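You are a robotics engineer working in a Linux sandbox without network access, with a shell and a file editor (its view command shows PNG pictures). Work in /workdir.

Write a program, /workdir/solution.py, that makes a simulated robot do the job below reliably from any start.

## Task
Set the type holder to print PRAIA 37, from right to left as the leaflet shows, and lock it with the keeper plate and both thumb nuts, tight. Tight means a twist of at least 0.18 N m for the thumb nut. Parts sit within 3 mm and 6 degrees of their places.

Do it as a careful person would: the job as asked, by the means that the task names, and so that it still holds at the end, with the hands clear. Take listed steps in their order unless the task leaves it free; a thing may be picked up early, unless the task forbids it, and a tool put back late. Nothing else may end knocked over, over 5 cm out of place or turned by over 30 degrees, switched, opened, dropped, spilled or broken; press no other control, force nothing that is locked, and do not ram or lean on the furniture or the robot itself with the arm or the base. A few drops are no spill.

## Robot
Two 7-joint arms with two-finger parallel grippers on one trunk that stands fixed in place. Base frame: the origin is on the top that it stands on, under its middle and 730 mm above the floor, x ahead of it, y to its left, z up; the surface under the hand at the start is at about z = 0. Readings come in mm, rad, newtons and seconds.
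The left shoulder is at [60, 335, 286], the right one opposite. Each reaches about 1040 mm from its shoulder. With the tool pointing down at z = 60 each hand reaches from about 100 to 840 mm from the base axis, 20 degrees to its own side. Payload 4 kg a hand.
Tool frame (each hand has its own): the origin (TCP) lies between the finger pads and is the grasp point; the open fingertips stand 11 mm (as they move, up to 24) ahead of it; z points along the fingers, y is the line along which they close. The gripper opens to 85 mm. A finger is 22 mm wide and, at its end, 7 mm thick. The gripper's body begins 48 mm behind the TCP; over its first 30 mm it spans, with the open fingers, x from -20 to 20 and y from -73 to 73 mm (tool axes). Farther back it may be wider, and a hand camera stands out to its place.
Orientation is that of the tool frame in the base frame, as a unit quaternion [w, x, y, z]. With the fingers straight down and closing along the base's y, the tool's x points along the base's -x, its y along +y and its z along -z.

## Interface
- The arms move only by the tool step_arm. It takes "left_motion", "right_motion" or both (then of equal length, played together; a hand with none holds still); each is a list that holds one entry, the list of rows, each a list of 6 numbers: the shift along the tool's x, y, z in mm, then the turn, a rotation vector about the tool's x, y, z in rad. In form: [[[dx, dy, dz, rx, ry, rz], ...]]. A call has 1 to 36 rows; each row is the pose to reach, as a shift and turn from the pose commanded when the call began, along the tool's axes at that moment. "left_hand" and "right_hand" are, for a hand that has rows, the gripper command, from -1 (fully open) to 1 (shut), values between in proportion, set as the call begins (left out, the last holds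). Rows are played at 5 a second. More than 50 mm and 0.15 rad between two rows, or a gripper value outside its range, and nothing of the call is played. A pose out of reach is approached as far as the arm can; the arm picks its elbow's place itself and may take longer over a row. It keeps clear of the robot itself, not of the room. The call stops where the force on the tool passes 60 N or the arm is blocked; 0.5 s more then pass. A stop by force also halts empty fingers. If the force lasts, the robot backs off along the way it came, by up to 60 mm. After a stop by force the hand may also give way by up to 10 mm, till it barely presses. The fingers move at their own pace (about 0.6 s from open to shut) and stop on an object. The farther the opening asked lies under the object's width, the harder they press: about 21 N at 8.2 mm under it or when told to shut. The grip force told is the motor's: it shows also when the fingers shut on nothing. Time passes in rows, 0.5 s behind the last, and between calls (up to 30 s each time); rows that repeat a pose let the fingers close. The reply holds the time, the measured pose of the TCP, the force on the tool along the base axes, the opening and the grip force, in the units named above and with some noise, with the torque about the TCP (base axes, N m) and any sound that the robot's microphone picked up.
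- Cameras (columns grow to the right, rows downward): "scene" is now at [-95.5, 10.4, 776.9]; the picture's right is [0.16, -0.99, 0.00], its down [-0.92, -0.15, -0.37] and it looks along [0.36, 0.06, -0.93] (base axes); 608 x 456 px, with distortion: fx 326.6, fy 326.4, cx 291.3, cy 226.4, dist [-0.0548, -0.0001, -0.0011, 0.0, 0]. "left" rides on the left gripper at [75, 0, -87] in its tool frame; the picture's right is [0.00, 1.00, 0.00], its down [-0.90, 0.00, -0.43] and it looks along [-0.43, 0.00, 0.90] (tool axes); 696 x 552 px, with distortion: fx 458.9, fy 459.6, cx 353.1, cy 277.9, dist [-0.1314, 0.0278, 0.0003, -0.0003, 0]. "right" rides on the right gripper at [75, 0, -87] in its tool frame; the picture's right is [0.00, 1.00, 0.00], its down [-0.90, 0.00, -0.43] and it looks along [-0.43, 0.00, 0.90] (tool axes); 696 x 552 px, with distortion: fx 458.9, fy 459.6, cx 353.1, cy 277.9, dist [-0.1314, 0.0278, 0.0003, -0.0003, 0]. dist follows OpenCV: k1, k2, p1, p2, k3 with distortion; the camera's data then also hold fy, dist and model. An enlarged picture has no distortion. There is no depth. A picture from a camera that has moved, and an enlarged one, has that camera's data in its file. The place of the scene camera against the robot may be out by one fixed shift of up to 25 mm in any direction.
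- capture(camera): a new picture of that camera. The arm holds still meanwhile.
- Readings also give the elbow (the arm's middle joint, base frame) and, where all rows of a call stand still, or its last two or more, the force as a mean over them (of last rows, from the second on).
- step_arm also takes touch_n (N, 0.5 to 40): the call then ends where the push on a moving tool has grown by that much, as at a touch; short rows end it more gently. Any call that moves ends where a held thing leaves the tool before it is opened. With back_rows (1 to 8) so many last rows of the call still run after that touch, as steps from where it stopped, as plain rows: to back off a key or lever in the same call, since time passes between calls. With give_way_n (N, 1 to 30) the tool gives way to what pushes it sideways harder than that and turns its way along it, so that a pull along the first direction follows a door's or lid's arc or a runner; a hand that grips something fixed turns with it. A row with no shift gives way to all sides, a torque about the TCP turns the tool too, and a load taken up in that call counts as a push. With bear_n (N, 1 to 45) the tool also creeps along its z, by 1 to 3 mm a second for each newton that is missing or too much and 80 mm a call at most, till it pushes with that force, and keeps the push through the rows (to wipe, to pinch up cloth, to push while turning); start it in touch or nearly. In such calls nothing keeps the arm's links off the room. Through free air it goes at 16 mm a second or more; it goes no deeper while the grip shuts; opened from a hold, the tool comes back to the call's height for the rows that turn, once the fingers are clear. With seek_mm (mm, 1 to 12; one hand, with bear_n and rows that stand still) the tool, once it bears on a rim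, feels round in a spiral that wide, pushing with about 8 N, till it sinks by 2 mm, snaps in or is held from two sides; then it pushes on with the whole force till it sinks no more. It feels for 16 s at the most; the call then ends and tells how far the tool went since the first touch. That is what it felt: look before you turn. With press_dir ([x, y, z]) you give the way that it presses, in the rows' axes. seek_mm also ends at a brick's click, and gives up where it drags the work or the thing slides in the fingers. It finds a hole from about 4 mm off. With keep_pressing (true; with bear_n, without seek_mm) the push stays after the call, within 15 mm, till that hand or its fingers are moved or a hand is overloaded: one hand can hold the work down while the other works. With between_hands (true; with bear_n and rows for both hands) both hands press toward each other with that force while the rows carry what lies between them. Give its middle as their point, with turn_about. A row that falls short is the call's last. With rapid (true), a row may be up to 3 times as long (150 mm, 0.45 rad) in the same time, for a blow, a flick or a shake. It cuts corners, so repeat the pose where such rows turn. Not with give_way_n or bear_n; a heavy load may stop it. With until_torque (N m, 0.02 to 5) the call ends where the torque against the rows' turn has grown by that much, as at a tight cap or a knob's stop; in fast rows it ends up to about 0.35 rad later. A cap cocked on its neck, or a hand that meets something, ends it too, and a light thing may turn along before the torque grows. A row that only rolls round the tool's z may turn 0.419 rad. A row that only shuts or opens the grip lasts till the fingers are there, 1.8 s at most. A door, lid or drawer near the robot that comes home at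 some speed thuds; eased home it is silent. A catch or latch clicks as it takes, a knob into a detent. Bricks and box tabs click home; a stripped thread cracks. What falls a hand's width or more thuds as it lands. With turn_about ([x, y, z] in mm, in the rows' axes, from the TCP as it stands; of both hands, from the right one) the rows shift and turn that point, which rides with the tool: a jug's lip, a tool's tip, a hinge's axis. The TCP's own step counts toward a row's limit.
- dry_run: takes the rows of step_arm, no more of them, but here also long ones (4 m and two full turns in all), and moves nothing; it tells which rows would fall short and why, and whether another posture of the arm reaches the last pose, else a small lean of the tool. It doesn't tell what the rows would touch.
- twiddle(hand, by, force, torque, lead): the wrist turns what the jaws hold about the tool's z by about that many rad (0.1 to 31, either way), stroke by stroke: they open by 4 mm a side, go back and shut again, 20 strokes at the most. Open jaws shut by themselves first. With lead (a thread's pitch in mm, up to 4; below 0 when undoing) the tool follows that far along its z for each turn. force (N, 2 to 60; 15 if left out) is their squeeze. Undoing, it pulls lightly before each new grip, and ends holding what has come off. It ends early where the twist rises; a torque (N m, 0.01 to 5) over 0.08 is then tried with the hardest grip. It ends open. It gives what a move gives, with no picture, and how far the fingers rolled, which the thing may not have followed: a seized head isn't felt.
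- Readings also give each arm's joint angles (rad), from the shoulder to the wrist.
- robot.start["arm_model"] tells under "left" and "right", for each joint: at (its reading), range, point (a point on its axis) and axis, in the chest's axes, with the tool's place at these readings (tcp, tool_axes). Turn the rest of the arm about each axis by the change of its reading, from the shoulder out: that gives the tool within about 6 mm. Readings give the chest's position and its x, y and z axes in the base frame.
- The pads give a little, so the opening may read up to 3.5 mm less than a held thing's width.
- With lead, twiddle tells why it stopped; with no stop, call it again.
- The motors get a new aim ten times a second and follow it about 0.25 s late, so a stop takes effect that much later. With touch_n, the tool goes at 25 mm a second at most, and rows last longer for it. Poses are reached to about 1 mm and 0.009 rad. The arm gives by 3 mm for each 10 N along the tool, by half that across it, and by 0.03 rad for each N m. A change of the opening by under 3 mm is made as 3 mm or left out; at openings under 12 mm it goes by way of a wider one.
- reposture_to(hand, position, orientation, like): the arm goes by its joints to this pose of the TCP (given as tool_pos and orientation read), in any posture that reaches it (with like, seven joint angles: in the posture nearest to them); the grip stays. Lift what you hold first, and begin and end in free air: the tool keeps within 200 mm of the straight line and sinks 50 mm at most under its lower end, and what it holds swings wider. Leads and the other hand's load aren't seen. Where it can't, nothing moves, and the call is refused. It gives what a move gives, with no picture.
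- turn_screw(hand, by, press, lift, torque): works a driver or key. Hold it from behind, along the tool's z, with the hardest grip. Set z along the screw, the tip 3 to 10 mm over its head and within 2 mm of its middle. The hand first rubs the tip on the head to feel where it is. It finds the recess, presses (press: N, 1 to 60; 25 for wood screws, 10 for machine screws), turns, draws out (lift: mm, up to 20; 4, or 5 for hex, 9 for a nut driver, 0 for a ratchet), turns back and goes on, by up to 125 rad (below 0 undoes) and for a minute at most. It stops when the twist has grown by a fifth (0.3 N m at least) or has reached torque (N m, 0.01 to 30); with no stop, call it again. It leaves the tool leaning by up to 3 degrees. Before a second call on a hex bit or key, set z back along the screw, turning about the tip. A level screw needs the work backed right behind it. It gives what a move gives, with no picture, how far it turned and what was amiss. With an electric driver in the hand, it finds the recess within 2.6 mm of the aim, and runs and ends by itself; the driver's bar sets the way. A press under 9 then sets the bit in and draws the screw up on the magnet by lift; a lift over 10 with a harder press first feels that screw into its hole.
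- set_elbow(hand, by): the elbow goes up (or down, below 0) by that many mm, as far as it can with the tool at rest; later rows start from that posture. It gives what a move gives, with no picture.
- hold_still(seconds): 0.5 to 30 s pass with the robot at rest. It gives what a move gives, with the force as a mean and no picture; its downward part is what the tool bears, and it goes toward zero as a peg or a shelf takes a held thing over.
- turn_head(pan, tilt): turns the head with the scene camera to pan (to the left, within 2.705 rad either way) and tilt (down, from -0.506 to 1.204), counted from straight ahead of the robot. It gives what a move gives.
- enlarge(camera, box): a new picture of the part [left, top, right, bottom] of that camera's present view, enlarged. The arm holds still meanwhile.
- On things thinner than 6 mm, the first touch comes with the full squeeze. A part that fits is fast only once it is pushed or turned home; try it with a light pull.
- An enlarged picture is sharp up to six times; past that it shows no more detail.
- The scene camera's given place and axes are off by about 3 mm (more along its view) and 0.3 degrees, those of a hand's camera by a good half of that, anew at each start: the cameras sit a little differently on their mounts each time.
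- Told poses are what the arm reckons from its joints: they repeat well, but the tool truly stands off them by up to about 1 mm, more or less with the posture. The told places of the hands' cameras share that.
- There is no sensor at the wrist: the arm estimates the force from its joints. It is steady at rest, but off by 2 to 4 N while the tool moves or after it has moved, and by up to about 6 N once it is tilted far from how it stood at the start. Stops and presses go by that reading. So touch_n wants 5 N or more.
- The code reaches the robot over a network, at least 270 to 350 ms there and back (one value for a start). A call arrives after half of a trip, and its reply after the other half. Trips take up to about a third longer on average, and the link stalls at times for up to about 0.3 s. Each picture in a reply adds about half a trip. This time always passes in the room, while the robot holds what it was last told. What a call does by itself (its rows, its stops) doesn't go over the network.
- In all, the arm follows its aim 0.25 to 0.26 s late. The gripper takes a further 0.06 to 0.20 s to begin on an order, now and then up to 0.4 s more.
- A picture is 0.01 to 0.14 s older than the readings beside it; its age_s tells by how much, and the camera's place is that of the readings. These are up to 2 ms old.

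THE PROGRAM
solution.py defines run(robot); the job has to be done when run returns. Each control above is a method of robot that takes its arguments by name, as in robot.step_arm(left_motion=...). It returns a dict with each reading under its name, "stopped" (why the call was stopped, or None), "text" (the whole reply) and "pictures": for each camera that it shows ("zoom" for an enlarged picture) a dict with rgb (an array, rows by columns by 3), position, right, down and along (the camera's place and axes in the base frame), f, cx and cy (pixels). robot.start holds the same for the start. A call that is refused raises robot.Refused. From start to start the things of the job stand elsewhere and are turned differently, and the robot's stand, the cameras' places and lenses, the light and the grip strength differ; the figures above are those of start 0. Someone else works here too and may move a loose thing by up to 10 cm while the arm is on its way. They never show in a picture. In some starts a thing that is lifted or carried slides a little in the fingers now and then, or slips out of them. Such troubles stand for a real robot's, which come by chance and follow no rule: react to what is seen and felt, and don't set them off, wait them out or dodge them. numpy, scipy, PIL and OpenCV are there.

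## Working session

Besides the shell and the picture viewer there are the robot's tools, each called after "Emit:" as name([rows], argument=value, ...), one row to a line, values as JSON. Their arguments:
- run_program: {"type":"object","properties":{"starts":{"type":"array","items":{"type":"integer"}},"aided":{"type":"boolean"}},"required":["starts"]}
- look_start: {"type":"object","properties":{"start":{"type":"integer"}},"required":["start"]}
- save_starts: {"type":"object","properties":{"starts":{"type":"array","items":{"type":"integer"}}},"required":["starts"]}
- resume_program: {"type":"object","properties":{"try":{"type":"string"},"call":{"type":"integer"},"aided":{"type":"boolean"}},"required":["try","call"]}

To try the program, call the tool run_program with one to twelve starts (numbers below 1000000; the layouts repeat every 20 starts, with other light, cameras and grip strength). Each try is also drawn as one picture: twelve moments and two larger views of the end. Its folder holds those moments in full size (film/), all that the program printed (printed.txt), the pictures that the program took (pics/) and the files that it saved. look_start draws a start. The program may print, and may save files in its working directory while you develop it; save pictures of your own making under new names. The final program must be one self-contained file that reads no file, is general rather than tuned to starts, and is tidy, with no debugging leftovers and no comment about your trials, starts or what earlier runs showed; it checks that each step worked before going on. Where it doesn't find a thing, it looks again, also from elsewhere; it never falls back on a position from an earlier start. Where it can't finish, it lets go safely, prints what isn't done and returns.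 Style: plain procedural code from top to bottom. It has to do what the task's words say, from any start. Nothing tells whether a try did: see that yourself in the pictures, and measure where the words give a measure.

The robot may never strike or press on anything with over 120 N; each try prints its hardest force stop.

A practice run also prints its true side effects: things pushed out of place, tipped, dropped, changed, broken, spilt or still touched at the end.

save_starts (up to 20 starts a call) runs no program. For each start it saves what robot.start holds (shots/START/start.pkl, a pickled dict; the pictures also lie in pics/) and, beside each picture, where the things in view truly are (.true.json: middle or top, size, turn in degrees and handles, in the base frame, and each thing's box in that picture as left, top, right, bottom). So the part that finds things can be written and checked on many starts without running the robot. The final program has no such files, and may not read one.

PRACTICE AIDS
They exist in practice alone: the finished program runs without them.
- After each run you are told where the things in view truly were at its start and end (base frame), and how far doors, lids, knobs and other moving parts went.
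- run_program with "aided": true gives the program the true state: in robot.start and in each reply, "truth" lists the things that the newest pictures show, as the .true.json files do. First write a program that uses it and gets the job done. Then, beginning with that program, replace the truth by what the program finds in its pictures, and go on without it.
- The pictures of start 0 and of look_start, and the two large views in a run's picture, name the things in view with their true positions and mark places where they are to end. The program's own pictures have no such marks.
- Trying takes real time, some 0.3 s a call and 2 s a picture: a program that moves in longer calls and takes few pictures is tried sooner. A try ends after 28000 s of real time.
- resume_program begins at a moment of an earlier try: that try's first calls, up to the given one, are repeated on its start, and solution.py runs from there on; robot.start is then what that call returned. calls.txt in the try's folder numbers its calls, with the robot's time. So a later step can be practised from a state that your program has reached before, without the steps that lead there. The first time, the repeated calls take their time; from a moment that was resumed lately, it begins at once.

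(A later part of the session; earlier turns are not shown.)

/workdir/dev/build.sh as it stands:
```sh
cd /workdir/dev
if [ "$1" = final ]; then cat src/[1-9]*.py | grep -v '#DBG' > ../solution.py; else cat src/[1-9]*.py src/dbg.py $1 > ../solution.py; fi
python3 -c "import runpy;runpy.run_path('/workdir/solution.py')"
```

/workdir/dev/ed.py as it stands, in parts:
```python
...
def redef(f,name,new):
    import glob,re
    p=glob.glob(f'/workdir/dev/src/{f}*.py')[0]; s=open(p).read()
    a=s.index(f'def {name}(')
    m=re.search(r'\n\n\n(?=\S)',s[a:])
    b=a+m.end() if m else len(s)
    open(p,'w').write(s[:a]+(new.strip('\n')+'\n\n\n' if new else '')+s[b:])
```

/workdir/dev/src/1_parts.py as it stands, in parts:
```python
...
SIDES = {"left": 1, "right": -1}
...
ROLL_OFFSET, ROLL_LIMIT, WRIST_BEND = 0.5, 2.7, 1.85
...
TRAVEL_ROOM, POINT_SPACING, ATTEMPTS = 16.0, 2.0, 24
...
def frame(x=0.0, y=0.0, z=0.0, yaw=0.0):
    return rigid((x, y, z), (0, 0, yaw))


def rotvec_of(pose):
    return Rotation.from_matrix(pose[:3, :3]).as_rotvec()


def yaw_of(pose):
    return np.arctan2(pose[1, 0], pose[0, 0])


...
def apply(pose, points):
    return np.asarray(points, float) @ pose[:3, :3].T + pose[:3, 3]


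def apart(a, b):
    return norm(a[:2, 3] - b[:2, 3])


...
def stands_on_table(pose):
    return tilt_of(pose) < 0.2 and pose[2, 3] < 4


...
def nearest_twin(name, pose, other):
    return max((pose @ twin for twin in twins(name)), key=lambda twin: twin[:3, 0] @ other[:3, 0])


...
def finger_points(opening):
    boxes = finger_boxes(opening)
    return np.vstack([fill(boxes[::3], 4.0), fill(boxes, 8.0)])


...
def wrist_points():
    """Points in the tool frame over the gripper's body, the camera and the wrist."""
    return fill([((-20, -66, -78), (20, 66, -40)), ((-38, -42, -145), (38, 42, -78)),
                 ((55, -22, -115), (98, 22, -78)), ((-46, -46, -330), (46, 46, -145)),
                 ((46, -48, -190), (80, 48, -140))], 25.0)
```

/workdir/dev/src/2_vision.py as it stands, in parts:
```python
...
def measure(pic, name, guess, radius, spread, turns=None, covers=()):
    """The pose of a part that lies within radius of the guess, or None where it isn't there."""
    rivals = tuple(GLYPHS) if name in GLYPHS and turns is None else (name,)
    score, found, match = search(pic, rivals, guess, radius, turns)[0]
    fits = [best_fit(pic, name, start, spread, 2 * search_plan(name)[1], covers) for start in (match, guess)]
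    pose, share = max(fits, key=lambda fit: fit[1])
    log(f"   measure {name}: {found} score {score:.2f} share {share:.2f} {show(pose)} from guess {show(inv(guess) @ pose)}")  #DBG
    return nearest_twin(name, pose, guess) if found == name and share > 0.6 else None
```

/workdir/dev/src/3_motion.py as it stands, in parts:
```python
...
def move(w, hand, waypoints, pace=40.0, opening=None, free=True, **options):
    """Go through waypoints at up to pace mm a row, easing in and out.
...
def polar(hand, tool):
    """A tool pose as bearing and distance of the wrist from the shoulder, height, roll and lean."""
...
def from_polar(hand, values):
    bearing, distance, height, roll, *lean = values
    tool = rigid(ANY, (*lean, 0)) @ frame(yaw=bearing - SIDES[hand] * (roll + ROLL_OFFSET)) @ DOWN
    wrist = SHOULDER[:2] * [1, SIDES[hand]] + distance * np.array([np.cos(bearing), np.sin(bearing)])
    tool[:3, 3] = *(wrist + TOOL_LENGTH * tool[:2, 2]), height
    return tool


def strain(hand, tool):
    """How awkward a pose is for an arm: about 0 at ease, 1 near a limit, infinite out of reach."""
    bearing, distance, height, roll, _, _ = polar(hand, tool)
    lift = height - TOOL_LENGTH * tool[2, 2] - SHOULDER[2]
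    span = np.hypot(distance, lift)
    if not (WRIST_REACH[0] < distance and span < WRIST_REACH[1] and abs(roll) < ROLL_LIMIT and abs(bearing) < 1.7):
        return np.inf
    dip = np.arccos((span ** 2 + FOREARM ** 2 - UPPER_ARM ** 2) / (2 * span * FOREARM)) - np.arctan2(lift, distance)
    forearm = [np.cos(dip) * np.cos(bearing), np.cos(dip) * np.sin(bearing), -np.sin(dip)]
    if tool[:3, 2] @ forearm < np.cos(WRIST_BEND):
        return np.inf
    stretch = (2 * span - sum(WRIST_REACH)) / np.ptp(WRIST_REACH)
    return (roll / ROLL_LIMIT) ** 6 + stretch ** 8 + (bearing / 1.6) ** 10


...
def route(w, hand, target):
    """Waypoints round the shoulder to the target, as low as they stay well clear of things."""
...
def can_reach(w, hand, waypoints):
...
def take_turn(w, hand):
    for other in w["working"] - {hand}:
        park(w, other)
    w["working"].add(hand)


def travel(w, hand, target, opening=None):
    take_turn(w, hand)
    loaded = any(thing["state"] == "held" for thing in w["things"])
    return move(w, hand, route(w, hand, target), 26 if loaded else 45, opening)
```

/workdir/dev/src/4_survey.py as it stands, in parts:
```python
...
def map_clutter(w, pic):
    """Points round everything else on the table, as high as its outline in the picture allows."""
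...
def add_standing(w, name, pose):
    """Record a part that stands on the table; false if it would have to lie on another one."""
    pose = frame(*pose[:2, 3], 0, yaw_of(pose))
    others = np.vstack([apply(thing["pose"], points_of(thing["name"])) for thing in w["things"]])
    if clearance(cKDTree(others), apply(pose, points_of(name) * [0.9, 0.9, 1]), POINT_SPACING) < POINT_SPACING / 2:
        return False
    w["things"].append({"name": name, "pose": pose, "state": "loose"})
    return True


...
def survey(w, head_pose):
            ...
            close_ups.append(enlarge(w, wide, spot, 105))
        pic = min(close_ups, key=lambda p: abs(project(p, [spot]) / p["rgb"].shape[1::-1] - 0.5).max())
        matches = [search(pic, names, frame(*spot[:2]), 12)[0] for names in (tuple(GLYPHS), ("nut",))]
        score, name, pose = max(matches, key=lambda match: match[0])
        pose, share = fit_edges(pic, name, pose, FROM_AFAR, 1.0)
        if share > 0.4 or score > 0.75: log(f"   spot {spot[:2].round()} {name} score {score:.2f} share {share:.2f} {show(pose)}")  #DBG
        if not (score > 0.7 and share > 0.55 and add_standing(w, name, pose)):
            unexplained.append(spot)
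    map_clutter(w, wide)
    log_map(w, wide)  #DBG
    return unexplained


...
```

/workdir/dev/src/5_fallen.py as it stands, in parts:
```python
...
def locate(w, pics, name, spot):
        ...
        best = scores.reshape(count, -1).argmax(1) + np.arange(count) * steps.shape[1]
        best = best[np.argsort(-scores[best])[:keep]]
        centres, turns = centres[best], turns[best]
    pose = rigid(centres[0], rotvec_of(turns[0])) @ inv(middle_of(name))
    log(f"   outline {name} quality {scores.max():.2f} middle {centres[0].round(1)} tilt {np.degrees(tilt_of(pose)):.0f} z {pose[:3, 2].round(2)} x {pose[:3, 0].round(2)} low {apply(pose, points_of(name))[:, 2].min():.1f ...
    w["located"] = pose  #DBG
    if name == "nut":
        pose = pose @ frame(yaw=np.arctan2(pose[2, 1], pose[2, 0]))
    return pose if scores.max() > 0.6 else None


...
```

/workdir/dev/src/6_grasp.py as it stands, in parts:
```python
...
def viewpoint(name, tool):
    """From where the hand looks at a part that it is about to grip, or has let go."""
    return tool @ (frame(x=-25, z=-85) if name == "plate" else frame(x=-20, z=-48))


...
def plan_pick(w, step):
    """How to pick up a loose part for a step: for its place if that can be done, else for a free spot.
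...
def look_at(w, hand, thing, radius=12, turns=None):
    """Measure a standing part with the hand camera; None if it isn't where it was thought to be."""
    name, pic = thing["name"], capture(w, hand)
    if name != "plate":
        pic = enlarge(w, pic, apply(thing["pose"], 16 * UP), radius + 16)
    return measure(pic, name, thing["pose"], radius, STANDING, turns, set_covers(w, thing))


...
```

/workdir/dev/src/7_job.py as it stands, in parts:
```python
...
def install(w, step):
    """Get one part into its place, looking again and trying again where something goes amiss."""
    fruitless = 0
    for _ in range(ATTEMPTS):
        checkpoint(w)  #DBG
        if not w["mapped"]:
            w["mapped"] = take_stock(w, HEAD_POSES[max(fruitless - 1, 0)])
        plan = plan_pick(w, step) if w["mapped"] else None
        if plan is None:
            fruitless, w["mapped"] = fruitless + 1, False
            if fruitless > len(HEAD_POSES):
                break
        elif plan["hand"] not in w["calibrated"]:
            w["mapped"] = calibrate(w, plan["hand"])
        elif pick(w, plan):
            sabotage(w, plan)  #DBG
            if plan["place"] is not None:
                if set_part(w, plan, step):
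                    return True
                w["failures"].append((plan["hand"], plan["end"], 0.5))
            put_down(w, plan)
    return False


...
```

```bash
cd /workdir/dev; cat src/6_grasp.py; cat src/dbg.py; cat x3.py; cat ed.py
```

```text
# ---------------------------------------------------------------------------------------------
# Choosing a grip and picking a part up
# ---------------------------------------------------------------------------------------------

def grip(tips, width, flaw=0.0):
    """A grip across a width, from the fingertips' pose in the part's frame; "hold" is the tool's."""
    return {"hold": tips @ frame(z=-fingertip(width)), "width": width, "opening": width + 9, "flaw": flaw}


def setting_grips(name, place, beside=False):
    """The grips from above with which a part can be set. The fingers mustn't overlap a slug's neighbour."""
    width, height = {"plate": (2 * PLATE_Y, 1.5), "nut": (2 * NUT_RADIUS, 10.5)}.get(name, (2 * BODY_Y, FOOT_TOP + 3))
    along = WIDTHS[name] / 2 - 12.3 if beside else 0.0
    headings = np.linspace(0, 2 * np.pi, 10 if name == "nut" else 2, endpoint=False)
    return [{**grip(twin @ frame(along, 0, height, heading) @ DOWN, width), "place": place @ inv(twin)}
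            for twin, heading in product(twins(name), headings)]


@cache
def moving_grips(name):
    """The grips from all round a part where the pads get a fair hold; the plate is also taken by a rail."""
    if name == "plate":
        spans = ((-PLATE_Y, PLATE_Y), (-PLATE_Y, -WINDOW_Y), (WINDOW_Y, PLATE_Y))
        return [grip(frame(along, (a + b) / 2, height, heading) @ DOWN, b - a, (abs(along) + abs(a + b)) / 30 + height / 3)
                for along, (a, b), height, heading in product((0, 12, -12, 24, -24), spans, (1.5, 3), (0, np.pi))]
    axes = [frame(yaw=k * np.pi / 2) for k in range(4)] + [rigid(ANY, (k * np.pi / 2, 0, 0)) for k in (1, -1)]
    grips = []
    for axis, lean in product(axes, np.radians(range(0, 360, 10))):
        centred = middle_of(name) @ axis @ rigid(ANY, (0, lean, 0))
        x, y, z = apply(inv(centred), points_of(name)).T
        for along, depth in product((0, 5, -5, 9, -9), (6, 4, 2, 0, -2, -4)):
            outside = np.maximum(abs(x - along) - 11, z - depth)
            half = round(y[outside < 2].max(initial=0), 1)
            area = POINT_SPACING ** 2 * np.sum((outside < 0) & (y > half - 0.1))
            if area > 40 and half < 30:
                grips.append(grip(centred @ frame(along, 0, depth), 2 * half, 100 / area + abs(along) / 20))
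    return sorted(grips, key=lambda choice: choice["flaw"])


def over_table(pose, choice):
    """Whether a hand with this grip comes from above and stays off the table."""
    tool = pose @ choice["hold"]
    return (lean_of(tool) < 1.15 and apply(tool, finger_points(choice["width"]))[:, 2].min() > 1
            and apply(tool, wrist_points())[:, 2].min() > 9)


def viewpoint(name, tool):
    """From where the hand looks at a part that it is about to grip, or has let go."""
    return tool @ (frame(x=-25, z=-85) if name == "plate" else frame(x=-20, z=-48))


def reach_cost(w, hand, tool):
    """The strain of a pose, raised where the hand has failed in that pose before."""
    return strain(hand, tool) + sum(penalty for h, failed, penalty in w["failures"] if h == hand
                                    and apart(failed, tool) < 15 and norm(rotvec_of(inv(failed) @ tool)) < 0.15)


def grip_cost(w, hand, name, pose, choice, tree):
    """The lower the better, for ease of reach and room round the hand; infinite where it can't be."""
    tool = pose @ choice["hold"]
    cost = max(reach_cost(w, hand, tool), strain(hand, viewpoint(name, tool)))
    if cost == np.inf:
        return cost
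    room = hand_room(tree, tool, choice["opening"], choice["width"])
    return cost + np.interp(room, (1.8, 3.5, 12), (5, 2, 0), left=np.inf)


def pick_options(w, thing, pose, grips, tree):
    """The ways to pick a part up from a pose."""
    options = []
    for hand, choice in product(SIDES, [choice for choice in grips if over_table(pose, choice)]):
        tool = pose @ choice["hold"]
        cost = grip_cost(w, hand, thing["name"], pose, choice, tree)
        if cost < 9:
            cost += choice["flaw"] + 2 * lean_of(tool) ** 2 + 0.5 * (hand not in w["working"])
            options.append({**choice, "hand": hand, "tool": tool, "cost": cost, "thing": thing, "spot": pose})
    return options


def plan_direct(w, thing, pose, step, tree):
    """The best way to take a part that stands in this pose straight to its place, or None."""
    plans = pick_options(w, thing, pose, step["grips"], tree) if stands_on_table(pose) else []
    for plan in plans:
        plan["end"] = w["holder"]["pose"] @ plan["place"] @ plan["hold"]
        plan["cost"] += reach_cost(w, plan["hand"], plan["end"])
        if thing["name"] == "nut":
            plan["cost"] += abs(polar(plan["hand"], plan["end"])[3])
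    return min((plan for plan in plans if plan["cost"] < 12), key=lambda plan: plan["cost"], default=None)


def onward_cost(w, thing, pose, step, tree):
    """How hard it is to take a part on from a pose: to its place if it stands, else to stand it up."""
    if stands_on_table(pose):
        plan = plan_direct(w, thing, pose, step, tree)
        return plan["cost"] - 0.8 if plan else np.inf
    righting = (choice for choice in moving_grips(thing["name"])
                if over_table(frame(), choice) and over_table(pose, choice))
    return min((grip_cost(w, hand, thing["name"], pose, choice, tree)
                for hand, choice in product(SIDES, islice(righting, 6))), default=np.inf)


def free_spot(w, plan, stance, step, tree):
    """A pose on the bare table where a part can be put down in a stance and then be gripped well."""
    thing, spots = plan["thing"], w["table"][::7]
    spots = spots[(spots[:, 0] > 140) & (spots[:, 0] < 460) & (abs(spots[:, 1]) < 260)]
    merit = np.minimum(tree.query(spots)[0], 90) - 0.08 * norm(spots - thing["pose"][:3, 3], axis=1)
    yaws = yaw_of(plan["tool"] @ inv(stance @ plan["hold"])) + np.radians(sorted(range(-180, 180, 30), key=abs))
    for enough, spot, yaw in product((0.8, 2.5), spots[np.argsort(-merit)[:90:3]], yaws):
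        pose = frame(*spot[:2], 0, yaw) @ stance
        if (grip_cost(w, plan["hand"], thing["name"], pose, plan, tree) < enough
                and clearance(tree, apply(pose, points_of(thing["name"])), 12.0) >= 12
                and onward_cost(w, thing, pose, step, tree) < enough):
            return pose
    return None


def plan_move(w, thing, step):
    """A way to bring a part to a free spot, upright if one safe move can do that, or None."""
    tree = obstacles(w, thing)
    options = pick_options(w, thing, thing["pose"], moving_grips(thing["name"]), tree)
    ways = [(plan["cost"] + 2 * lean_of(stance @ plan["hold"]) ** 2 + 3.5 * tilt_of(stance), plan, stance)
            for plan, stance in product(options, stances(thing["name"])) if over_table(stance, plan)]
    for _, plan, stance in sorted(ways, key=lambda way: way[0])[:40:5]:
        spot = free_spot(w, plan, stance, step, tree)
        if spot is not None:
            return {**plan, "place": None, "spot": spot, "end": spot @ plan["hold"]}
    return None


def plan_pick(w, step):
    """How to pick up a loose part for a step: for its place if that can be done, else for a free spot.

    A fallen part comes before its like, as it may lie in the way.
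    """
    things = [thing for thing in w["things"] if thing["name"] == step["name"] and thing["state"] == "loose"]
    fallen = (plan_move(w, thing, step) for thing in things if not stands_on_table(thing["pose"]))
    direct = filter(None, (plan_direct(w, thing, thing["pose"], step, obstacles(w, thing)) for thing in things))
    awkward = (plan_move(w, thing, step) for thing in things if stands_on_table(thing["pose"]))
    return next(filter(None, chain(fallen, sorted(direct, key=lambda plan: plan["cost"]), awkward)), None)


def look_at(w, hand, thing, radius=12, turns=None):
    """Measure a standing part with the hand camera; None if it isn't where it was thought to be."""
    name, pic = thing["name"], capture(w, hand)
    if name != "plate":
        pic = enlarge(w, pic, apply(thing["pose"], 16 * UP), radius + 16)
    return measure(pic, name, thing["pose"], radius, STANDING, turns, set_covers(w, thing))


def holding(w, plan):
    return w["now"][plan["hand"] + "_opening"] > 4


def reachable(w, plan, view):
    """Ask the arm whether it can go by a viewpoint to the part and on to where the part is to go."""
    hand = plan["hand"]
    there = route(w, hand, view)[1::2] + [plan["tool"]]
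    onward = [frame(z=40) @ from_polar(hand, values)
              for values in np.linspace(polar(hand, plan["tool"]), polar(hand, plan["end"]), 12)]
    for waypoints in (there, there + onward + [plan["end"]]):
        if not can_reach(w, hand, waypoints):
            w["failures"].append((hand, waypoints[-1], np.inf if waypoints is there else 3))
            return False
    return True


def pick(w, plan):
    """Look at a standing part from close by, grip the part and lift it; true if it is in the fingers."""
    hand, thing = plan["hand"], plan["thing"]
    name, pose = thing["name"], thing["pose"]
    standing = stands_on_table(pose)
    view = viewpoint(name, plan["tool"]) if standing else frame(z=55) @ plan["tool"]
    log(f"pick {name} {hand} cost {plan['cost']:.2f} width {plan['width']} flaw {plan['flaw']:.2f} direct {plan['place'] is not None} polar {polar(hand, plan['tool']).round(2).tolist()} to {polar(hand, plan['end']).round(2).tolist()}")  #DBG
    take_turn(w, hand)
    if not reachable(w, plan, view):
        return False
    w["last_place"] = pose[:3, 3]
    if not travel(w, hand, view, 85 if name == "plate" else plan["opening"]):
        pose = None
    elif standing:
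        pose = look_at(w, hand, thing)
    if standing and pose is not None:
        turned = abs(wrap(yaw_of(pose) - yaw_of(thing["pose"]))) > 0.35
        pose = thing["pose"] = frame(*pose[:2, 3], max(pose[2, 3], 0), yaw_of(pose))
        if turned:
            return False
    if pose is not None:
        tool = pose @ plan["hold"]
        dip = apply(pose, points_of(name))[:, 2].max() - apply(tool, finger_points(plan["opening"]))[:, 2].min()
        if (move(w, hand, [frame(z=45) @ tool, frame(z=dip + 8) @ tool], 15, plan["opening"])
                and move(w, hand, [tool], 5, touch_n=8)):
            set_jaws(w, hand, 0)
            if abs(w["now"][hand + "_opening"] - plan["width"]) < 3.5:
                thing.update(state="held", in_hand=inv(tool_pose(w, hand)) @ pose)
                thing["in_hand"][1, 3] = inv(plan["hold"])[1, 3]
                rise(w, hand, 30)
                return True
            set_jaws(w, hand, plan["opening"])
        rise(w, hand, 45)
    w["failures"].append((hand, plan["tool"], 3))
    w["mapped"] = False
    return False


def check_hold(w, plan, pic):
    """Measure how the part sits in the fingers; false if it is gone or can't be made out."""
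    thing = plan["thing"]
    name, guess = thing["name"], pic["tool"] @ thing["in_hand"]
    if name != "plate":
        pic = enlarge(w, pic, apply(guess, 16 * UP), 24)
    pose = measure(pic, name, guess, 6, IN_FINGERS, SMALL_TURNS)
    if pose is None:
        return False
    log(f"   in hand change {show(inv(guess) @ pose)} opening {w['now'][plan['hand'] + '_opening']}")  #DBG
    thing["in_hand"] = inv(pic["tool"]) @ pose
    return True


def let_go(w, plan, state):
    """Open the fingers and draw back to where the part can be looked at."""
    hand, thing = plan["hand"], plan["thing"]
    thing.update(state=state, pose=tool_pose(w, hand) @ thing["in_hand"])
    set_jaws(w, hand, plan["opening"])
    tool = w["aim"][hand]
    move(w, hand, [frame(z=30) @ tool, viewpoint(thing["name"], tool)], 15)


def put_down(w, plan):
    """Lay the held part on the plan's spot, to be gripped anew; where it has been lost, note that."""
    hand, thing = plan["hand"], plan["thing"]
    tool = plan["spot"] @ inv(thing["in_hand"])
    log(f"put down at {show(plan['spot'])}")  #DBG
    if plan["place"] is not None:
        rise(w, hand, 30)
    if thing["state"] == "held" and holding(w, plan):
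        arrived = travel(w, hand, frame(z=30) @ tool) and move(w, hand, [frame(z=8) @ tool], 5, touch_n=8)
        if holding(w, plan):
            lowest = apply(w["aim"][hand] @ thing["in_hand"], points_of(thing["name"]))[:, 2].min()
            move(w, hand, [frame(z=-lowest - 1.5) @ w["aim"][hand]], 2, free=False, touch_n=7)
            kept = holding(w, plan)
            let_go(w, plan, "loose")
            if arrived and kept and stands_on_table(plan["spot"]):
                thing["pose"] = plan["spot"]
                return
    log("LOST")  #DBG
    if thing["state"] == "held":
        thing["pose"] = tool_pose(w, hand) @ thing["in_hand"]
    thing["state"] = "loose"
    w.update(mapped=False, last_place=thing["pose"][:3, 3])


def show(T):
    r=np.degrees(rotvec_of(inv(frame(yaw=yaw_of(T)))@T))
    return f"[{T[0,3]:.2f} {T[1,3]:.2f} {T[2,3]:.2f} | {r[0]:.1f} {r[1]:.1f} {np.degrees(yaw_of(T)):.2f}]"
import pickle,base64,zlib
LOG=[]
def log(*a):
    s=' '.join(map(str,a)); LOG.append(s)
    if __name__=='__main__' or 'loadraw' in globals(): print(s)
    else: open('log.txt','a').write(s+'\n')
RESUME=None
def checkpoint(w):
    d={k:v for k,v in w.items() if k not in('robot','now','head_view')}
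    if 'head_view' in w: d['head_view']={**w['head_view'],'rgb':w['head_view']['rgb'].astype(np.uint8)}
    t=w['now']['clock']; log(f'== checkpoint {t}')
    open(f'ck_{t}.pkl','wb').write(zlib.compress(pickle.dumps(d)))
def restore(w):
    if RESUME is None: return w
    d=pickle.loads(zlib.decompress(base64.b64decode(RESUME)))
    if 'head_view' in d: d['head_view']['rgb']=d['head_view']['rgb'].astype(np.float32)
    return {**w,**d}
def summary(w):
    print('set',sum(t['state']=='set' for t in w['things'])-1,'picks',sum(l.startswith('pick') for l in LOG),'lost',LOG.count('LOST'),'touch',sum('changed by as much' in l for l in LOG))
def log_move(w,hand,rows,options,reply):
    err=(tool_pose(w,hand)-rows[-1])[:3,3]
    st=reply['stopped']
    log(f"      > t{reply['clock']} {hand[0]} n{len(rows)} {[round(v,2) for v in options.values()]} at {reply[hand+'_tool_pos']} err {err.round(1).tolist()} F {reply[hand+'_wrist_force']} o {reply[hand+'_opening']} g {reply[hand+'_gripper_force']} j7 {reply[hand+'_joint angles'][6]}", ('STOP '+st.split('): ')[-1][:60]) if st else '')
def log_map(w,pic):
    im=np.zeros((900,1500,3),np.uint8)
    P=np.vstack([w['clutter']]+[apply(t['pose'],points_of(t['name'])) for t in w['things']])
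    for p in w['table']: cv2.circle(im,(int(750-p[1]),int(800-p[0])),1,(0,90,0),-1)
    for p in P[np.argsort(P[:,2])]: cv2.circle(im,(int(750-p[1]),int(800-p[0])),3,(255-min(255,int(p[2]*2)),120,min(255,int(p[2]*1.5))),-1)
    for t in w['things']: cv2.putText(im,t['name'],(int(765-t['pose'][1,3]),int(800-t['pose'][0,3])),0,0.7,(255,255,255),2)
    cv2.imwrite(f"map_{int(w['now']['clock'])}.png",im)

def sabotage(w,plan): pass
def log_views(w,name,spot,pics):
    d=(name,spot,w['things'],[{**p,'rgb':p['rgb'].round().astype(np.uint8)} for p in pics])
    open(f"views_{int(w['now']['clock'])}.pkl",'wb').write(zlib.compress(pickle.dumps(d)))

def tr(w,name):
    r=w['robot'].capture(camera='scene')
    key={'nut':'thumb nut','plate':'keeper plate','3':'three','7':'seven'}.get(name,f'letter {name.lower()} ')
    return [(t['centre'],t['yaw'],t['tilt']) for t in (r['truth']['things'] if isinstance(r['truth'],dict) else r['truth']) if key in t['name']]
def set_part(w,plan,step):
    if w['dropped']:
        put_down(w,{**plan,'place':None}); return True
    w['dropped']=True
    hand,th,rng=plan['hand'],plan['thing'],w['rng']; H=w['holder']['pose']
    n=th['name']
    if n=='plate': goal=H@frame(rng.uniform(-20,20),np.sign((inv(H)@th['pose'])[1,3])*rng.uniform(35,62),48,rng.uniform(-.15,.15))@frame(yaw=yaw_of(plan['place']))
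    else:
        s=rng.choice([0.3,0.6,0.75,1.0]); goal=th['pose'].copy(); goal[:3,3]=(1-s)*goal[:3,3]+s*(H@frame(rng.uniform(-50,50)))[:3,3]; goal[2,3]=30+22*s
    tool=goal@inv(th['in_hand'])
    if n!='plate': tool=tool@frame(z=18)@rigid(ANY,(0,rng.uniform(0.3,0.75)*(1.3 if n=='nut' else 1),0))@frame(z=-18)
    if strain(hand,tool)>3: tool=goal@inv(th['in_hand'])
    if strain(hand,tool)<3: travel(w,hand,tool)
    set_jaws(w,hand,60); rise(w,hand,40); set_jaws(w,hand,0)
    log('DROPPED',n,show(goal),round(lean_of(tool),2))
    return False
_stock=take_stock
def take_stock(w,hp):
    for h in SIDES: park(w,h)
    if w.get('cur'): log('TRUTH',w['cur'],tr(w,w['cur']))
    return _stock(w,hp)
def run(robot):
    w = {"robot": robot, "now": dict(robot.start), "holder": {"name": "holder", "pose": frame(), "state": "set"},
         "things": [], "clutter": robot_points(), "failures": [], "last_place": None, "mapped": False,
         "working": set(SIDES), "calibrated": set(), "mounts": {hand: [] for hand in SIDES},
         "correction": {camera: np.eye(4) for camera in ("scene", *SIDES)}}
    w["aim"] = {hand: tool_pose(w, hand) for hand in SIDES}
    w['rng']=rng=np.random.default_rng(int(abs(robot.start['left_tool_pos'][0])*10+robot.start['pictures']['scene']['f']*10))
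    steps={s['name']:s for s in list_steps()}
    global HEAD_POSES; HEAD_POSES=HEAD_POSES[:1]
    names=['nut','plate',*rng.choice(list('PRI37'),2,replace=False)]; rng.shuffle(names); out=[]
    for n in map(str,names):
        w['dropped']=False; w['cur']=n
        ok=install(w,steps[n]); out.append((n,ok)); log('RESULT',n,ok)
        if not ok: break
    print(out)
    for hand in SIDES: park(w, hand)
def sub(f,a,b):
    import glob
    p=glob.glob(f'/workdir/dev/src/{f}*.py')[0]; s=open(p).read()
    assert s.count(a)==1,(f,a,s.count(a))
    open(p,'w').write(s.replace(a,b))
def redef(f,name,new):
    import glob,re
    p=glob.glob(f'/workdir/dev/src/{f}*.py')[0]; s=open(p).read()
    a=s.index(f'def {name}(')
    m=re.search(r'\n\n\n(?=\S)',s[a:])
    b=a+m.end() if m else len(s)
    open(p,'w').write(s[:a]+(new.strip('\n')+'\n\n\n' if new else '')+s[b:])
```

```bash
cd /workdir; ls; ls runs | tail -20; grep -n "STOP" runs/015*/log.txt | grep -i "60\|force" | head -5; cat dev/t11.py | head -40
```

```text
dev
pics
runs
shots
solution.py
start0
008_start0
009_start0
010_start0
011_start0
012_start0
013_start0
014_start1
014_start2
014_start3
014_start4
014_start5
014_start6
014_start7
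014_start8
015_start1
015_start2
015_start3
015_start4
015_start5
015_start6
runs/015_start1/log.txt:67:      > t128.9 r n7 [8] at [325.4, -342.6, 72.8] err [0.2, -0.7, 6.5] F [2.2, -0.6, 2.0] o 36.0 g 0.1 j7 -1.049 STOP the force on the tool changed by as much as was asked; the c
runs/015_start3/log.txt:128:      > t216.9 l n7 [7] at [206.1, 197.3, 31.2] err [0.4, -0.1, 2.4] F [-0.1, 2.8, 0.6] o 14.8 g 36.2 j7 0.377 STOP the force on the tool changed by as much as was asked; the c
runs/015_start3/log.txt:160:      > t267.3 r n7 [7] at [200.5, 199.9, 36.0] err [0.2, 0.4, 2.2] F [2.3, 1.5, -2.2] o 20.0 g 36.1 j7 -0.66 STOP the force on the tool changed by as much as was asked; the c
runs/015_start3/log.txt:225:      > t377.9 l n7 [7] at [286.5, 197.6, 35.6] err [0.2, -0.5, 5.4] F [-1.7, 1.5, -1.6] o 25.2 g 35.5 j7 1.318 STOP the force on the tool changed by as much as was asked; the c
runs/015_start3/log.txt:226:      > t379.1 l n2 [0.19] at [286.6, 197.7, 35.8] err [0.3, -0.4, 0.1] F [-1.1, 3.0, -0.4] o 27.6 g 0.1 j7 1.316 STOP the force on the tool passed its limit at 60 N (the readings
exec(open('/workdir/dev/vt.py').read())
import zlib
w=pickle.loads(zlib.decompress(open('/workdir/runs/014_start3/ck_281.2.pkl','rb').read()))
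w['failures']=[]; H=w['holder']['pose']; PL=[t for t in w['things'] if t['name']=='plate'][0]['pose']
steps={s['name']:s for s in list_steps()}
for n in ('I','A','nut','plate'): t0=time.time(); print(n,len(moving_grips(n)),sorted({g['width'] for g in moving_grips(n)}),round(time.time()-t0,1))
def run_case(n,pose,label):
    w['things']=[t for t in w['things'] if t['name']!=n or t['state']=='set']
    th=dict(name=n,pose=pose,state='loose'); w['things'].append(th); o=[]; t0=time.time()
    for k in range(5):
        p=plan_pick(w,steps[n])
        if p is None: o.append('NONE'); break
        if p['place'] is not None: o.append('set'); break
        o.append(f"{p['hand'][0]} w{p['width']} f{p['flaw']:.1f} c{p['cost']:.1f} {np.degrees(lean_of(p['tool'])):.0f}/{np.degrees(lean_of(p['end'])):.0f}>{np.degrees(tilt_of(p['spot'])):.0f};")
        th['pose']=p['spot']
    w['things']=[t for t in w['things'] if t is not th]
    print(n,label,*o,f'{time.time()-t0:.0f}s')
rng=np.random.default_rng(1)
for n in ('I','A','nut'):
    for k in (1,3,5): run_case(n,frame(228,0,0,rng.uniform(0,6.3))@stances(n)[k],f'table{k}')
    run_case(n,H@frame(-45,0,14,np.pi/2)@stances(n)[1]@inv(middle_of(n)),'pocket')
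    run_case(n,PL@frame(75,0,8,1),'on plate')
run_case('plate',H@rigid((0,-48,11),(0.55,0,0)),'leaning')
```

```bash
cd /workdir; sed -n 212,232p runs/015_start3/log.txt | cut -c1-230; cat dev/vt.py
```

```text
      > t345.4 l n32 [-1.0] at [282.4, 93.8, 123.8] err [-3.3, -1.3, -1.2] F [0.6, 2.2, -0.2] o 85.2 g 0.0 j7 2.365 
      > t350.0 l n16 [-1.0] at [297.5, 85.2, 123.8] err [-1.0, 0.1, -1.2] F [-0.7, 1.1, -2.2] o 85.2 g 0.0 j7 0.78 
      > t354.6 l n16 [-1.0] at [304.0, 100.0, 125.6] err [0.1, -0.4, 0.6] F [-0.4, 0.1, -0.9] o 85.2 g 0.0 j7 -0.733 
   outline P quality 0.88 middle [334.1 101.2   8.4] z [0.63 0.71 0.31] x [ 0.17  0.26 -0.95] low -3.2
pick P left cost 2.56 width 25.6 flaw 0.88 direct False polar [-0.97, 373.63, 31.7, -0.76, 0.26, -0.18] to [-0.53, 261.88, 31.62, 0.74, 0.0, -0.0]
      > t362.9 l n12 [0.19] at [322.7, 101.0, 86.7] err [-0.4, 0.2, -0.0] F [-2.5, 2.8, 0.4] o 34.4 g 0.0 j7 -0.009 
      > t364.5 l n4 [0.19] at [323.0, 100.5, 57.6] err [-0.1, -0.3, -0.7] F [0.6, 1.0, -1.6] o 34.4 g 0.0 j7 0.002 
      > t367.0 l n8 [8] at [323.4, 101.2, 31.3] err [0.3, 0.4, -0.4] F [-0.8, 0.2, -0.8] o 34.4 g 0.0 j7 0.01 
      > t368.4 l n2 [1.0] at [323.5, 100.9, 31.8] err [0.2, -0.1, 0.3] F [-1.6, 0.3, 0.8] o 25.6 g 35.7 j7 0.007 
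      > t370.2 l n5 [] at [323.4, 100.8, 61.9] err [0.1, -0.2, 0.4] F [-2.5, -1.0, -1.4] o 25.2 g 36.0 j7 -0.01 
put down at [272.00 192.00 7.50 | -0.0 90.0 -11.51]
      > t373.6 l n12 [] at [285.9, 198.0, 61.5] err [-0.3, -0.1, -0.1] F [-1.8, 0.3, -2.5] o 25.2 g 35.6 j7 1.314 
      > t375.9 l n7 [8] at [286.4, 198.1, 39.6] err [0.2, 0.0, -0.0] F [-1.1, 1.8, -1.4] o 25.2 g 35.4 j7 1.319 
      > t377.9 l n7 [7] at [286.5, 197.6, 35.6] err [0.2, -0.5, 5.4] F [-1.7, 1.5, -1.6] o 25.2 g 35.5 j7 1.318 STOP the force on the tool changed by as much as was asked; the c
      > t379.1 l n2 [0.19] at [286.6, 197.7, 35.8] err [0.3, -0.4, 0.1] F [-1.1, 3.0, -0.4] o 27.6 g 0.1 j7 1.316 STOP the force on the tool passed its limit at 60 N (the readings
      > t381.2 l n6 [] at [290.1, 217.0, 84.1] err [0.2, -0.0, 0.1] F [-1.8, -1.1, -2.2] o 28.0 g 0.1 j7 1.353 
LOST
== checkpoint 381.2
      > t386.5 l n22 [] at [82.9, 639.2, 260.5] err [1.0, -0.0, 0.5] F [-1.9, 0.8, -0.5] o 28.0 g 0.1 j7 0.616 
TRUTH P [([283.0, 189.0, 8.0], 168.0, 90)]
   measure holder: holder score 0.86 share 1.00 [376.87 23.96 0.32 | 0.1 -0.0 -98.96] from guess [-0.06 -0.08 0.32 | 0.1 -0.0 0.04]
import glob,json,pickle,time
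exec(''.join(open(f).read() for f in sorted(glob.glob('/workdir/dev/src/[1-9]*.py'))))
exec(open('/workdir/dev/src/dbg.py').read())
def loadraw(f):
    p=json.load(open(f+'.json'))
    p={k:(np.array(v) if isinstance(v,list) else v) for k,v in p.items()}
    p['rgb']=cv2.imread(f+'.png')[:,:,::-1].copy();return p
def mk(raw,corr=np.eye(4)): return picture({'correction':{'scene':corr}},'scene',raw)
def draw(pic,name,pose,im=None):
    if im is None: im=pic['rgb'][:,:,::-1].astype(np.uint8).copy()
    for u in project(pic,apply(pose,visible_edges(pic,name,edges_of(name),pose,())[:,:3])): cv2.circle(im,tuple(int(x*16) for x in u),16,(255,0,0),-1,cv2.LINE_AA,4)
    return im
NM={'letter p slug':'P','letter r slug':'R','letter a slug':'A','letter i slug':'I','figure three slug':'3','figure seven slug':'7','figure four slug':'4','letter l slug':'L','thumb nut':'nut','keeper plate':'plate','type holder':'holder'}
def truth(s):
    out=[]
    for t in json.load(open(f'/workdir/shots/{s%20}/pics/000_scene.true.json'))['things']:
        if t['name'] in NM:
            T=frame(*t['centre'][:2],0,np.radians(t['yaw']))
            out.append((NM[t['name']],T@frame(y=-45.5) if 'holder' in t['name'] else T))
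    return out
MOUNT=rigid((75,0,-87),rotvec_of(np.c_[[0,1,0],[-0.9,0,-0.43],[-0.43,0,0.9]]))
def mkh(f,corr=np.zeros(6),opening=20):
    pic=mk(loadraw(f),rigid(corr[:3],corr[3:6]))
    pic['tool']=pic['told']@inv(MOUNT)
    pic['covers']=[(pic['tool'],b) for b in finger_boxes(opening)+[((-20,-75,-140),(20,75,-32))]]
    return pic
```

```bash
cd /workdir/dev; cat > /tmp/e1.py <<'EOF'
import sys; sys.path.insert(0,'/workdir/dev'); from ed import *
# strain
sub('3_','''    return (roll / ROLL_LIMIT) ** 6 + stretch ** 8 + (bearing / 1.6) ** 10
''','''    across = np.interp(roll, (0, 1), (0, 0.35)) + np.interp(distance, (520, 620), (0, 0.15)) - SIDES[hand] * bearing
    return (roll / ROLL_LIMIT) ** 6 + stretch ** 8 + max(abs(bearing) / 1.6, across / 1.48) ** 10
''')
redef('6_','reach_cost','''
def reach_cost(w, hand, tool):
    """The strain of a pose, raised near those in which the hand has failed before."""
    cost = strain(hand, tool)
    for other, failed, penalty in w["failures"]:
        if other == hand and apart(failed, tool) < 40:
            cost += penalty * max(1 - apart(failed, tool) / 40 - norm(rotvec_of(inv(failed) @ tool)) / 0.5, 0)
    return cost
''')
redef('6_','reachable','''
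def approach(plan):
    """From where the hand goes down to a part."""
    thing = plan["thing"]
    return viewpoint(thing["name"], plan["tool"]) if stands_on_table(thing["pose"]) else frame(z=55) @ plan["tool"]


def reachable(w, plan):
    """Ask the arm whether it can go to the part and on to where the part is to go."""
    hand = plan["hand"]
    take_turn(w, hand)
    there = route(w, hand, approach(plan))[1::2] + [plan["tool"]]
    onward = [frame(z=40) @ from_polar(hand, values)
              for values in np.linspace(polar(hand, plan["tool"]), polar(hand, plan["end"]), 12)]
    for waypoints, penalty in ((there, 12), (there + onward + [plan["end"]], 5)):
        if not can_reach(w, hand, waypoints):
            w["failures"].append((hand, waypoints[-1], penalty))
            return False
    return True


def choose_plan(w, step):
    """The best plan that the arm can carry out, or None."""
    for _ in range(ATTEMPTS):
        plan = plan_pick(w, step)
        if plan is None or reachable(w, plan):
            return plan
    return None
''')
sub('6_','''    view = viewpoint(name, plan["tool"]) if standing else frame(z=55) @ plan["tool"]
''','')
sub('6_','''    take_turn(w, hand)
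    if not reachable(w, plan, view):
        return False
    w["last_place"] = pose[:3, 3]
    if not travel(w, hand, view, 85 if name == "plate" else plan["opening"]):
        pose = None
    elif standing:
        pose = look_at(w, hand, thing)
''','''    w["last_place"] = pose[:3, 3]
    if not travel(w, hand, approach(plan), 85 if name == "plate" else plan["opening"]):
        pose = None
    elif standing:
        pose = look_at(w, hand, thing)
        if pose is None:
            w["doubted"].append(thing)
''')
sub('6_','''            move(w, hand, [frame(z=-lowest - 1.5) @ w["aim"][hand]], 2, free=False, touch_n=7)
''','''            move(w, hand, [frame(z=-lowest - 1.5) @ w["aim"][hand]], 2, free=False, touch_n=7)
            move(w, hand, [frame(z=0.7) @ w["aim"][hand]], 2, free=False)
''')
sub('6_','''viewpoint(thing["name"], tool)], 15)''','''viewpoint(thing["name"], tool)], 15, plan["opening"])''')
sub('6_','''apply(tool, finger_points(choice["width"]))[:, 2].min() > 1
            and apply(tool, wrist_points())[:, 2].min() > 9)''','''apply(tool, wrist_points())[:, 2].min() > 9
            and all(apply(tool, finger_points(choice[gap]))[:, 2].min() > 1 for gap in ("width", "opening")))''')
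sub('4_','''    """Record a part that stands on the table; false if it would have to lie on another one."""
    pose = frame(*pose[:2, 3], 0, yaw_of(pose))
''','''    """Record a part that stands on the table; false if it lies on another one or a close look said otherwise."""
    pose = frame(*pose[:2, 3], 0, yaw_of(pose))
    if any(thing["name"] == name and apart(thing["pose"], pose) < 6 for thing in w["doubted"]):
        return False
''')
sub('4_','''    map_clutter(w, wide)
    log_map''','''    w["doubted"].clear()
    map_clutter(w, wide)
    log_map''')
sub('7_','plan = plan_pick(w, step) if w["mapped"] else None','plan = choose_plan(w, step) if w["mapped"] else None')
sub('7_','"failures": [], "last_place": None, "mapped": False,','"failures": [], "doubted": [], "last_place": None, "mapped": False,')
sub('5_','scores.max() > 0.6 else','scores.max() > 0.64 else')
EOF
python3 /tmp/e1.py; sed -i 's/"failures": \[\], "last_place"/"failures": [], "doubted": [], "last_place"/' x3.py; bash build.sh; grep -h "measure plate" ../runs/01[45]*/log.txt | awk '{print $5,$7,$8,$9,$10,$11,$12,$13,$14}' | sort -k2 | head -50
```

```text
0.59 0.14 [326.24 -43.89 21.86 | -0.0 0.0 -0.14]
0.76 0.37 [323.20 -99.97 -0.45 | -0.0 0.0 5.14]
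0.77 0.40 [328.17 -98.62 -0.82 | -0.1 0.2 5.18]
0.76 0.40 [329.84 -99.35 0.66 | 0.1 0.1 5.11]
0.76 0.41 [321.77 -100.76 -0.39 | -0.0 -0.0 5.06]
0.70 0.41 [323.40 -99.48 0.16 | 0.0 -0.0 5.07]
0.70 0.45 [323.52 -99.22 0.86 | 0.0 0.0 5.07]
0.77 0.45 [339.47 -98.02 -1.21 | -0.1 0.0 5.17]
0.47 0.45 [692.07 256.67 -0.24 | 0.0 -0.0 79.52]
0.79 0.56 [337.57 -99.31 -1.16 | -0.1 0.1 5.15]
0.74 0.57 [328.32 25.14 2.19 | 0.1 0.0 -89.23]
0.73 0.58 [297.05 37.80 4.66 | -0.2 -0.1 90.10]
0.51 0.59 [335.08 -106.05 0.24 | 0.0 -0.0 4.90]
0.51 0.59 [335.09 -106.06 0.26 | 0.0 -0.0 4.91]
0.74 0.60 [327.55 25.17 4.21 | 0.2 0.0 -89.08]
0.50 0.61 [335.24 -106.08 0.19 | 0.0 -0.0 4.90]
0.50 0.62 [335.08 -106.04 0.25 | 0.0 -0.0 4.91]
0.51 0.62 [335.20 -106.04 0.18 | 0.0 -0.0 4.97]
0.48 0.63 [334.74 -107.06 0.50 | -0.0 -0.1 5.09]
0.49 0.63 [334.86 -107.12 0.47 | -0.0 -0.1 5.00]
0.51 0.63 [335.13 -106.01 0.24 | 0.0 -0.0 4.94]
0.49 0.64 [334.46 -99.36 0.48 | 0.0 -0.1 6.15]
0.49 0.64 [334.87 -107.06 0.44 | 0.0 -0.1 5.04]
0.51 0.65 [335.17 -105.99 0.26 | 0.0 -0.1 4.93]
0.50 0.65 [335.25 -106.63 0.43 | 0.0 -0.1 5.01]
0.90 0.80 [301.76 37.28 1.58 | -0.0 -0.0 88.70]
0.87 0.86 [285.98 37.76 5.12 | 0.1 0.0 -89.19]
0.74 0.87 [249.67 64.28 2.23 | 0.1 0.0 -90.34]
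0.74 0.87 [249.67 64.29 2.22 | 0.1 0.0 -90.32]
0.82 0.87 [331.93 -47.61 3.41 | -0.0 -0.4 4.89]
0.83 0.88 [311.29 37.58 5.42 | 0.2 0.1 -90.43]
0.58 0.90 [135.52 109.44 0.24 | -0.0 -0.0 15.29]
0.90 0.91 [278.79 38.21 5.36 | -0.1 -0.1 88.33]
0.86 0.91 [288.66 37.20 1.60 | -0.0 0.0 -90.04]
0.87 0.91 [288.66 37.21 1.58 | -0.0 0.0 -90.06]
0.90 0.92 [255.77 -53.81 22.76 | -0.0 0.2 95.98]
0.90 0.94 [290.56 38.31 10.82 | -0.1 0.2 -90.60]
0.88 0.94 [375.18 10.21 21.94 | 0.0 -0.2 -88.68]
0.88 0.96 [326.37 47.20 22.38 | -0.1 -0.1 89.89]
0.91 0.97 [272.55 -3.15 0.31 | 0.0 -0.0 -88.65]
0.91 0.99 [135.61 109.49 0.26 | 0.0 0.1 15.40]
0.90 0.99 [271.73 -98.82 0.24 | -0.0 0.1 -79.96]
0.94 1.00 [119.72 -161.58 -0.90 | -0.0 0.1 -86.86]
0.96 1.00 [119.89 -161.55 -1.02 | -0.0 0.1 -86.87]
0.91 1.00 [125.87 -165.78 0.09 | -0.0 -0.1 -86.62]
0.92 1.00 [126.22 -165.90 0.17 | -0.0 -0.1 -86.73]
0.95 1.00 [126.71 -165.10 -0.99 | -0.0 0.1 -86.86]
0.94 1.00 [129.73 109.09 0.03 | -0.0 -0.0 15.13]
0.94 1.00 [129.74 109.08 -0.08 | -0.0 0.0 15.11]
0.95 1.00 [152.63 -73.20 -0.01 | 0.0 -0.0 82.90]
```

```bash
cd /workdir/dev; grep -h "measure plate" ../runs/01[2-5]*/log.txt | awk '$10>30{print $5,$7,$8,$9,$10}' | head; cat > /tmp/e2.py <<'EOF'
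import sys; sys.path.insert(0,'/workdir/dev'); from ed import *
sub('2_','''    return nearest_twin(name, pose, guess) if found == name and share > 0.6 else None''','''    seen = found == name and share > (0.75 if name == "plate" else 0.6)
    return nearest_twin(name, pose, guess) if seen else None''')
EOF
python3 /tmp/e2.py; bash build.sh
```

```text
(no output)
```

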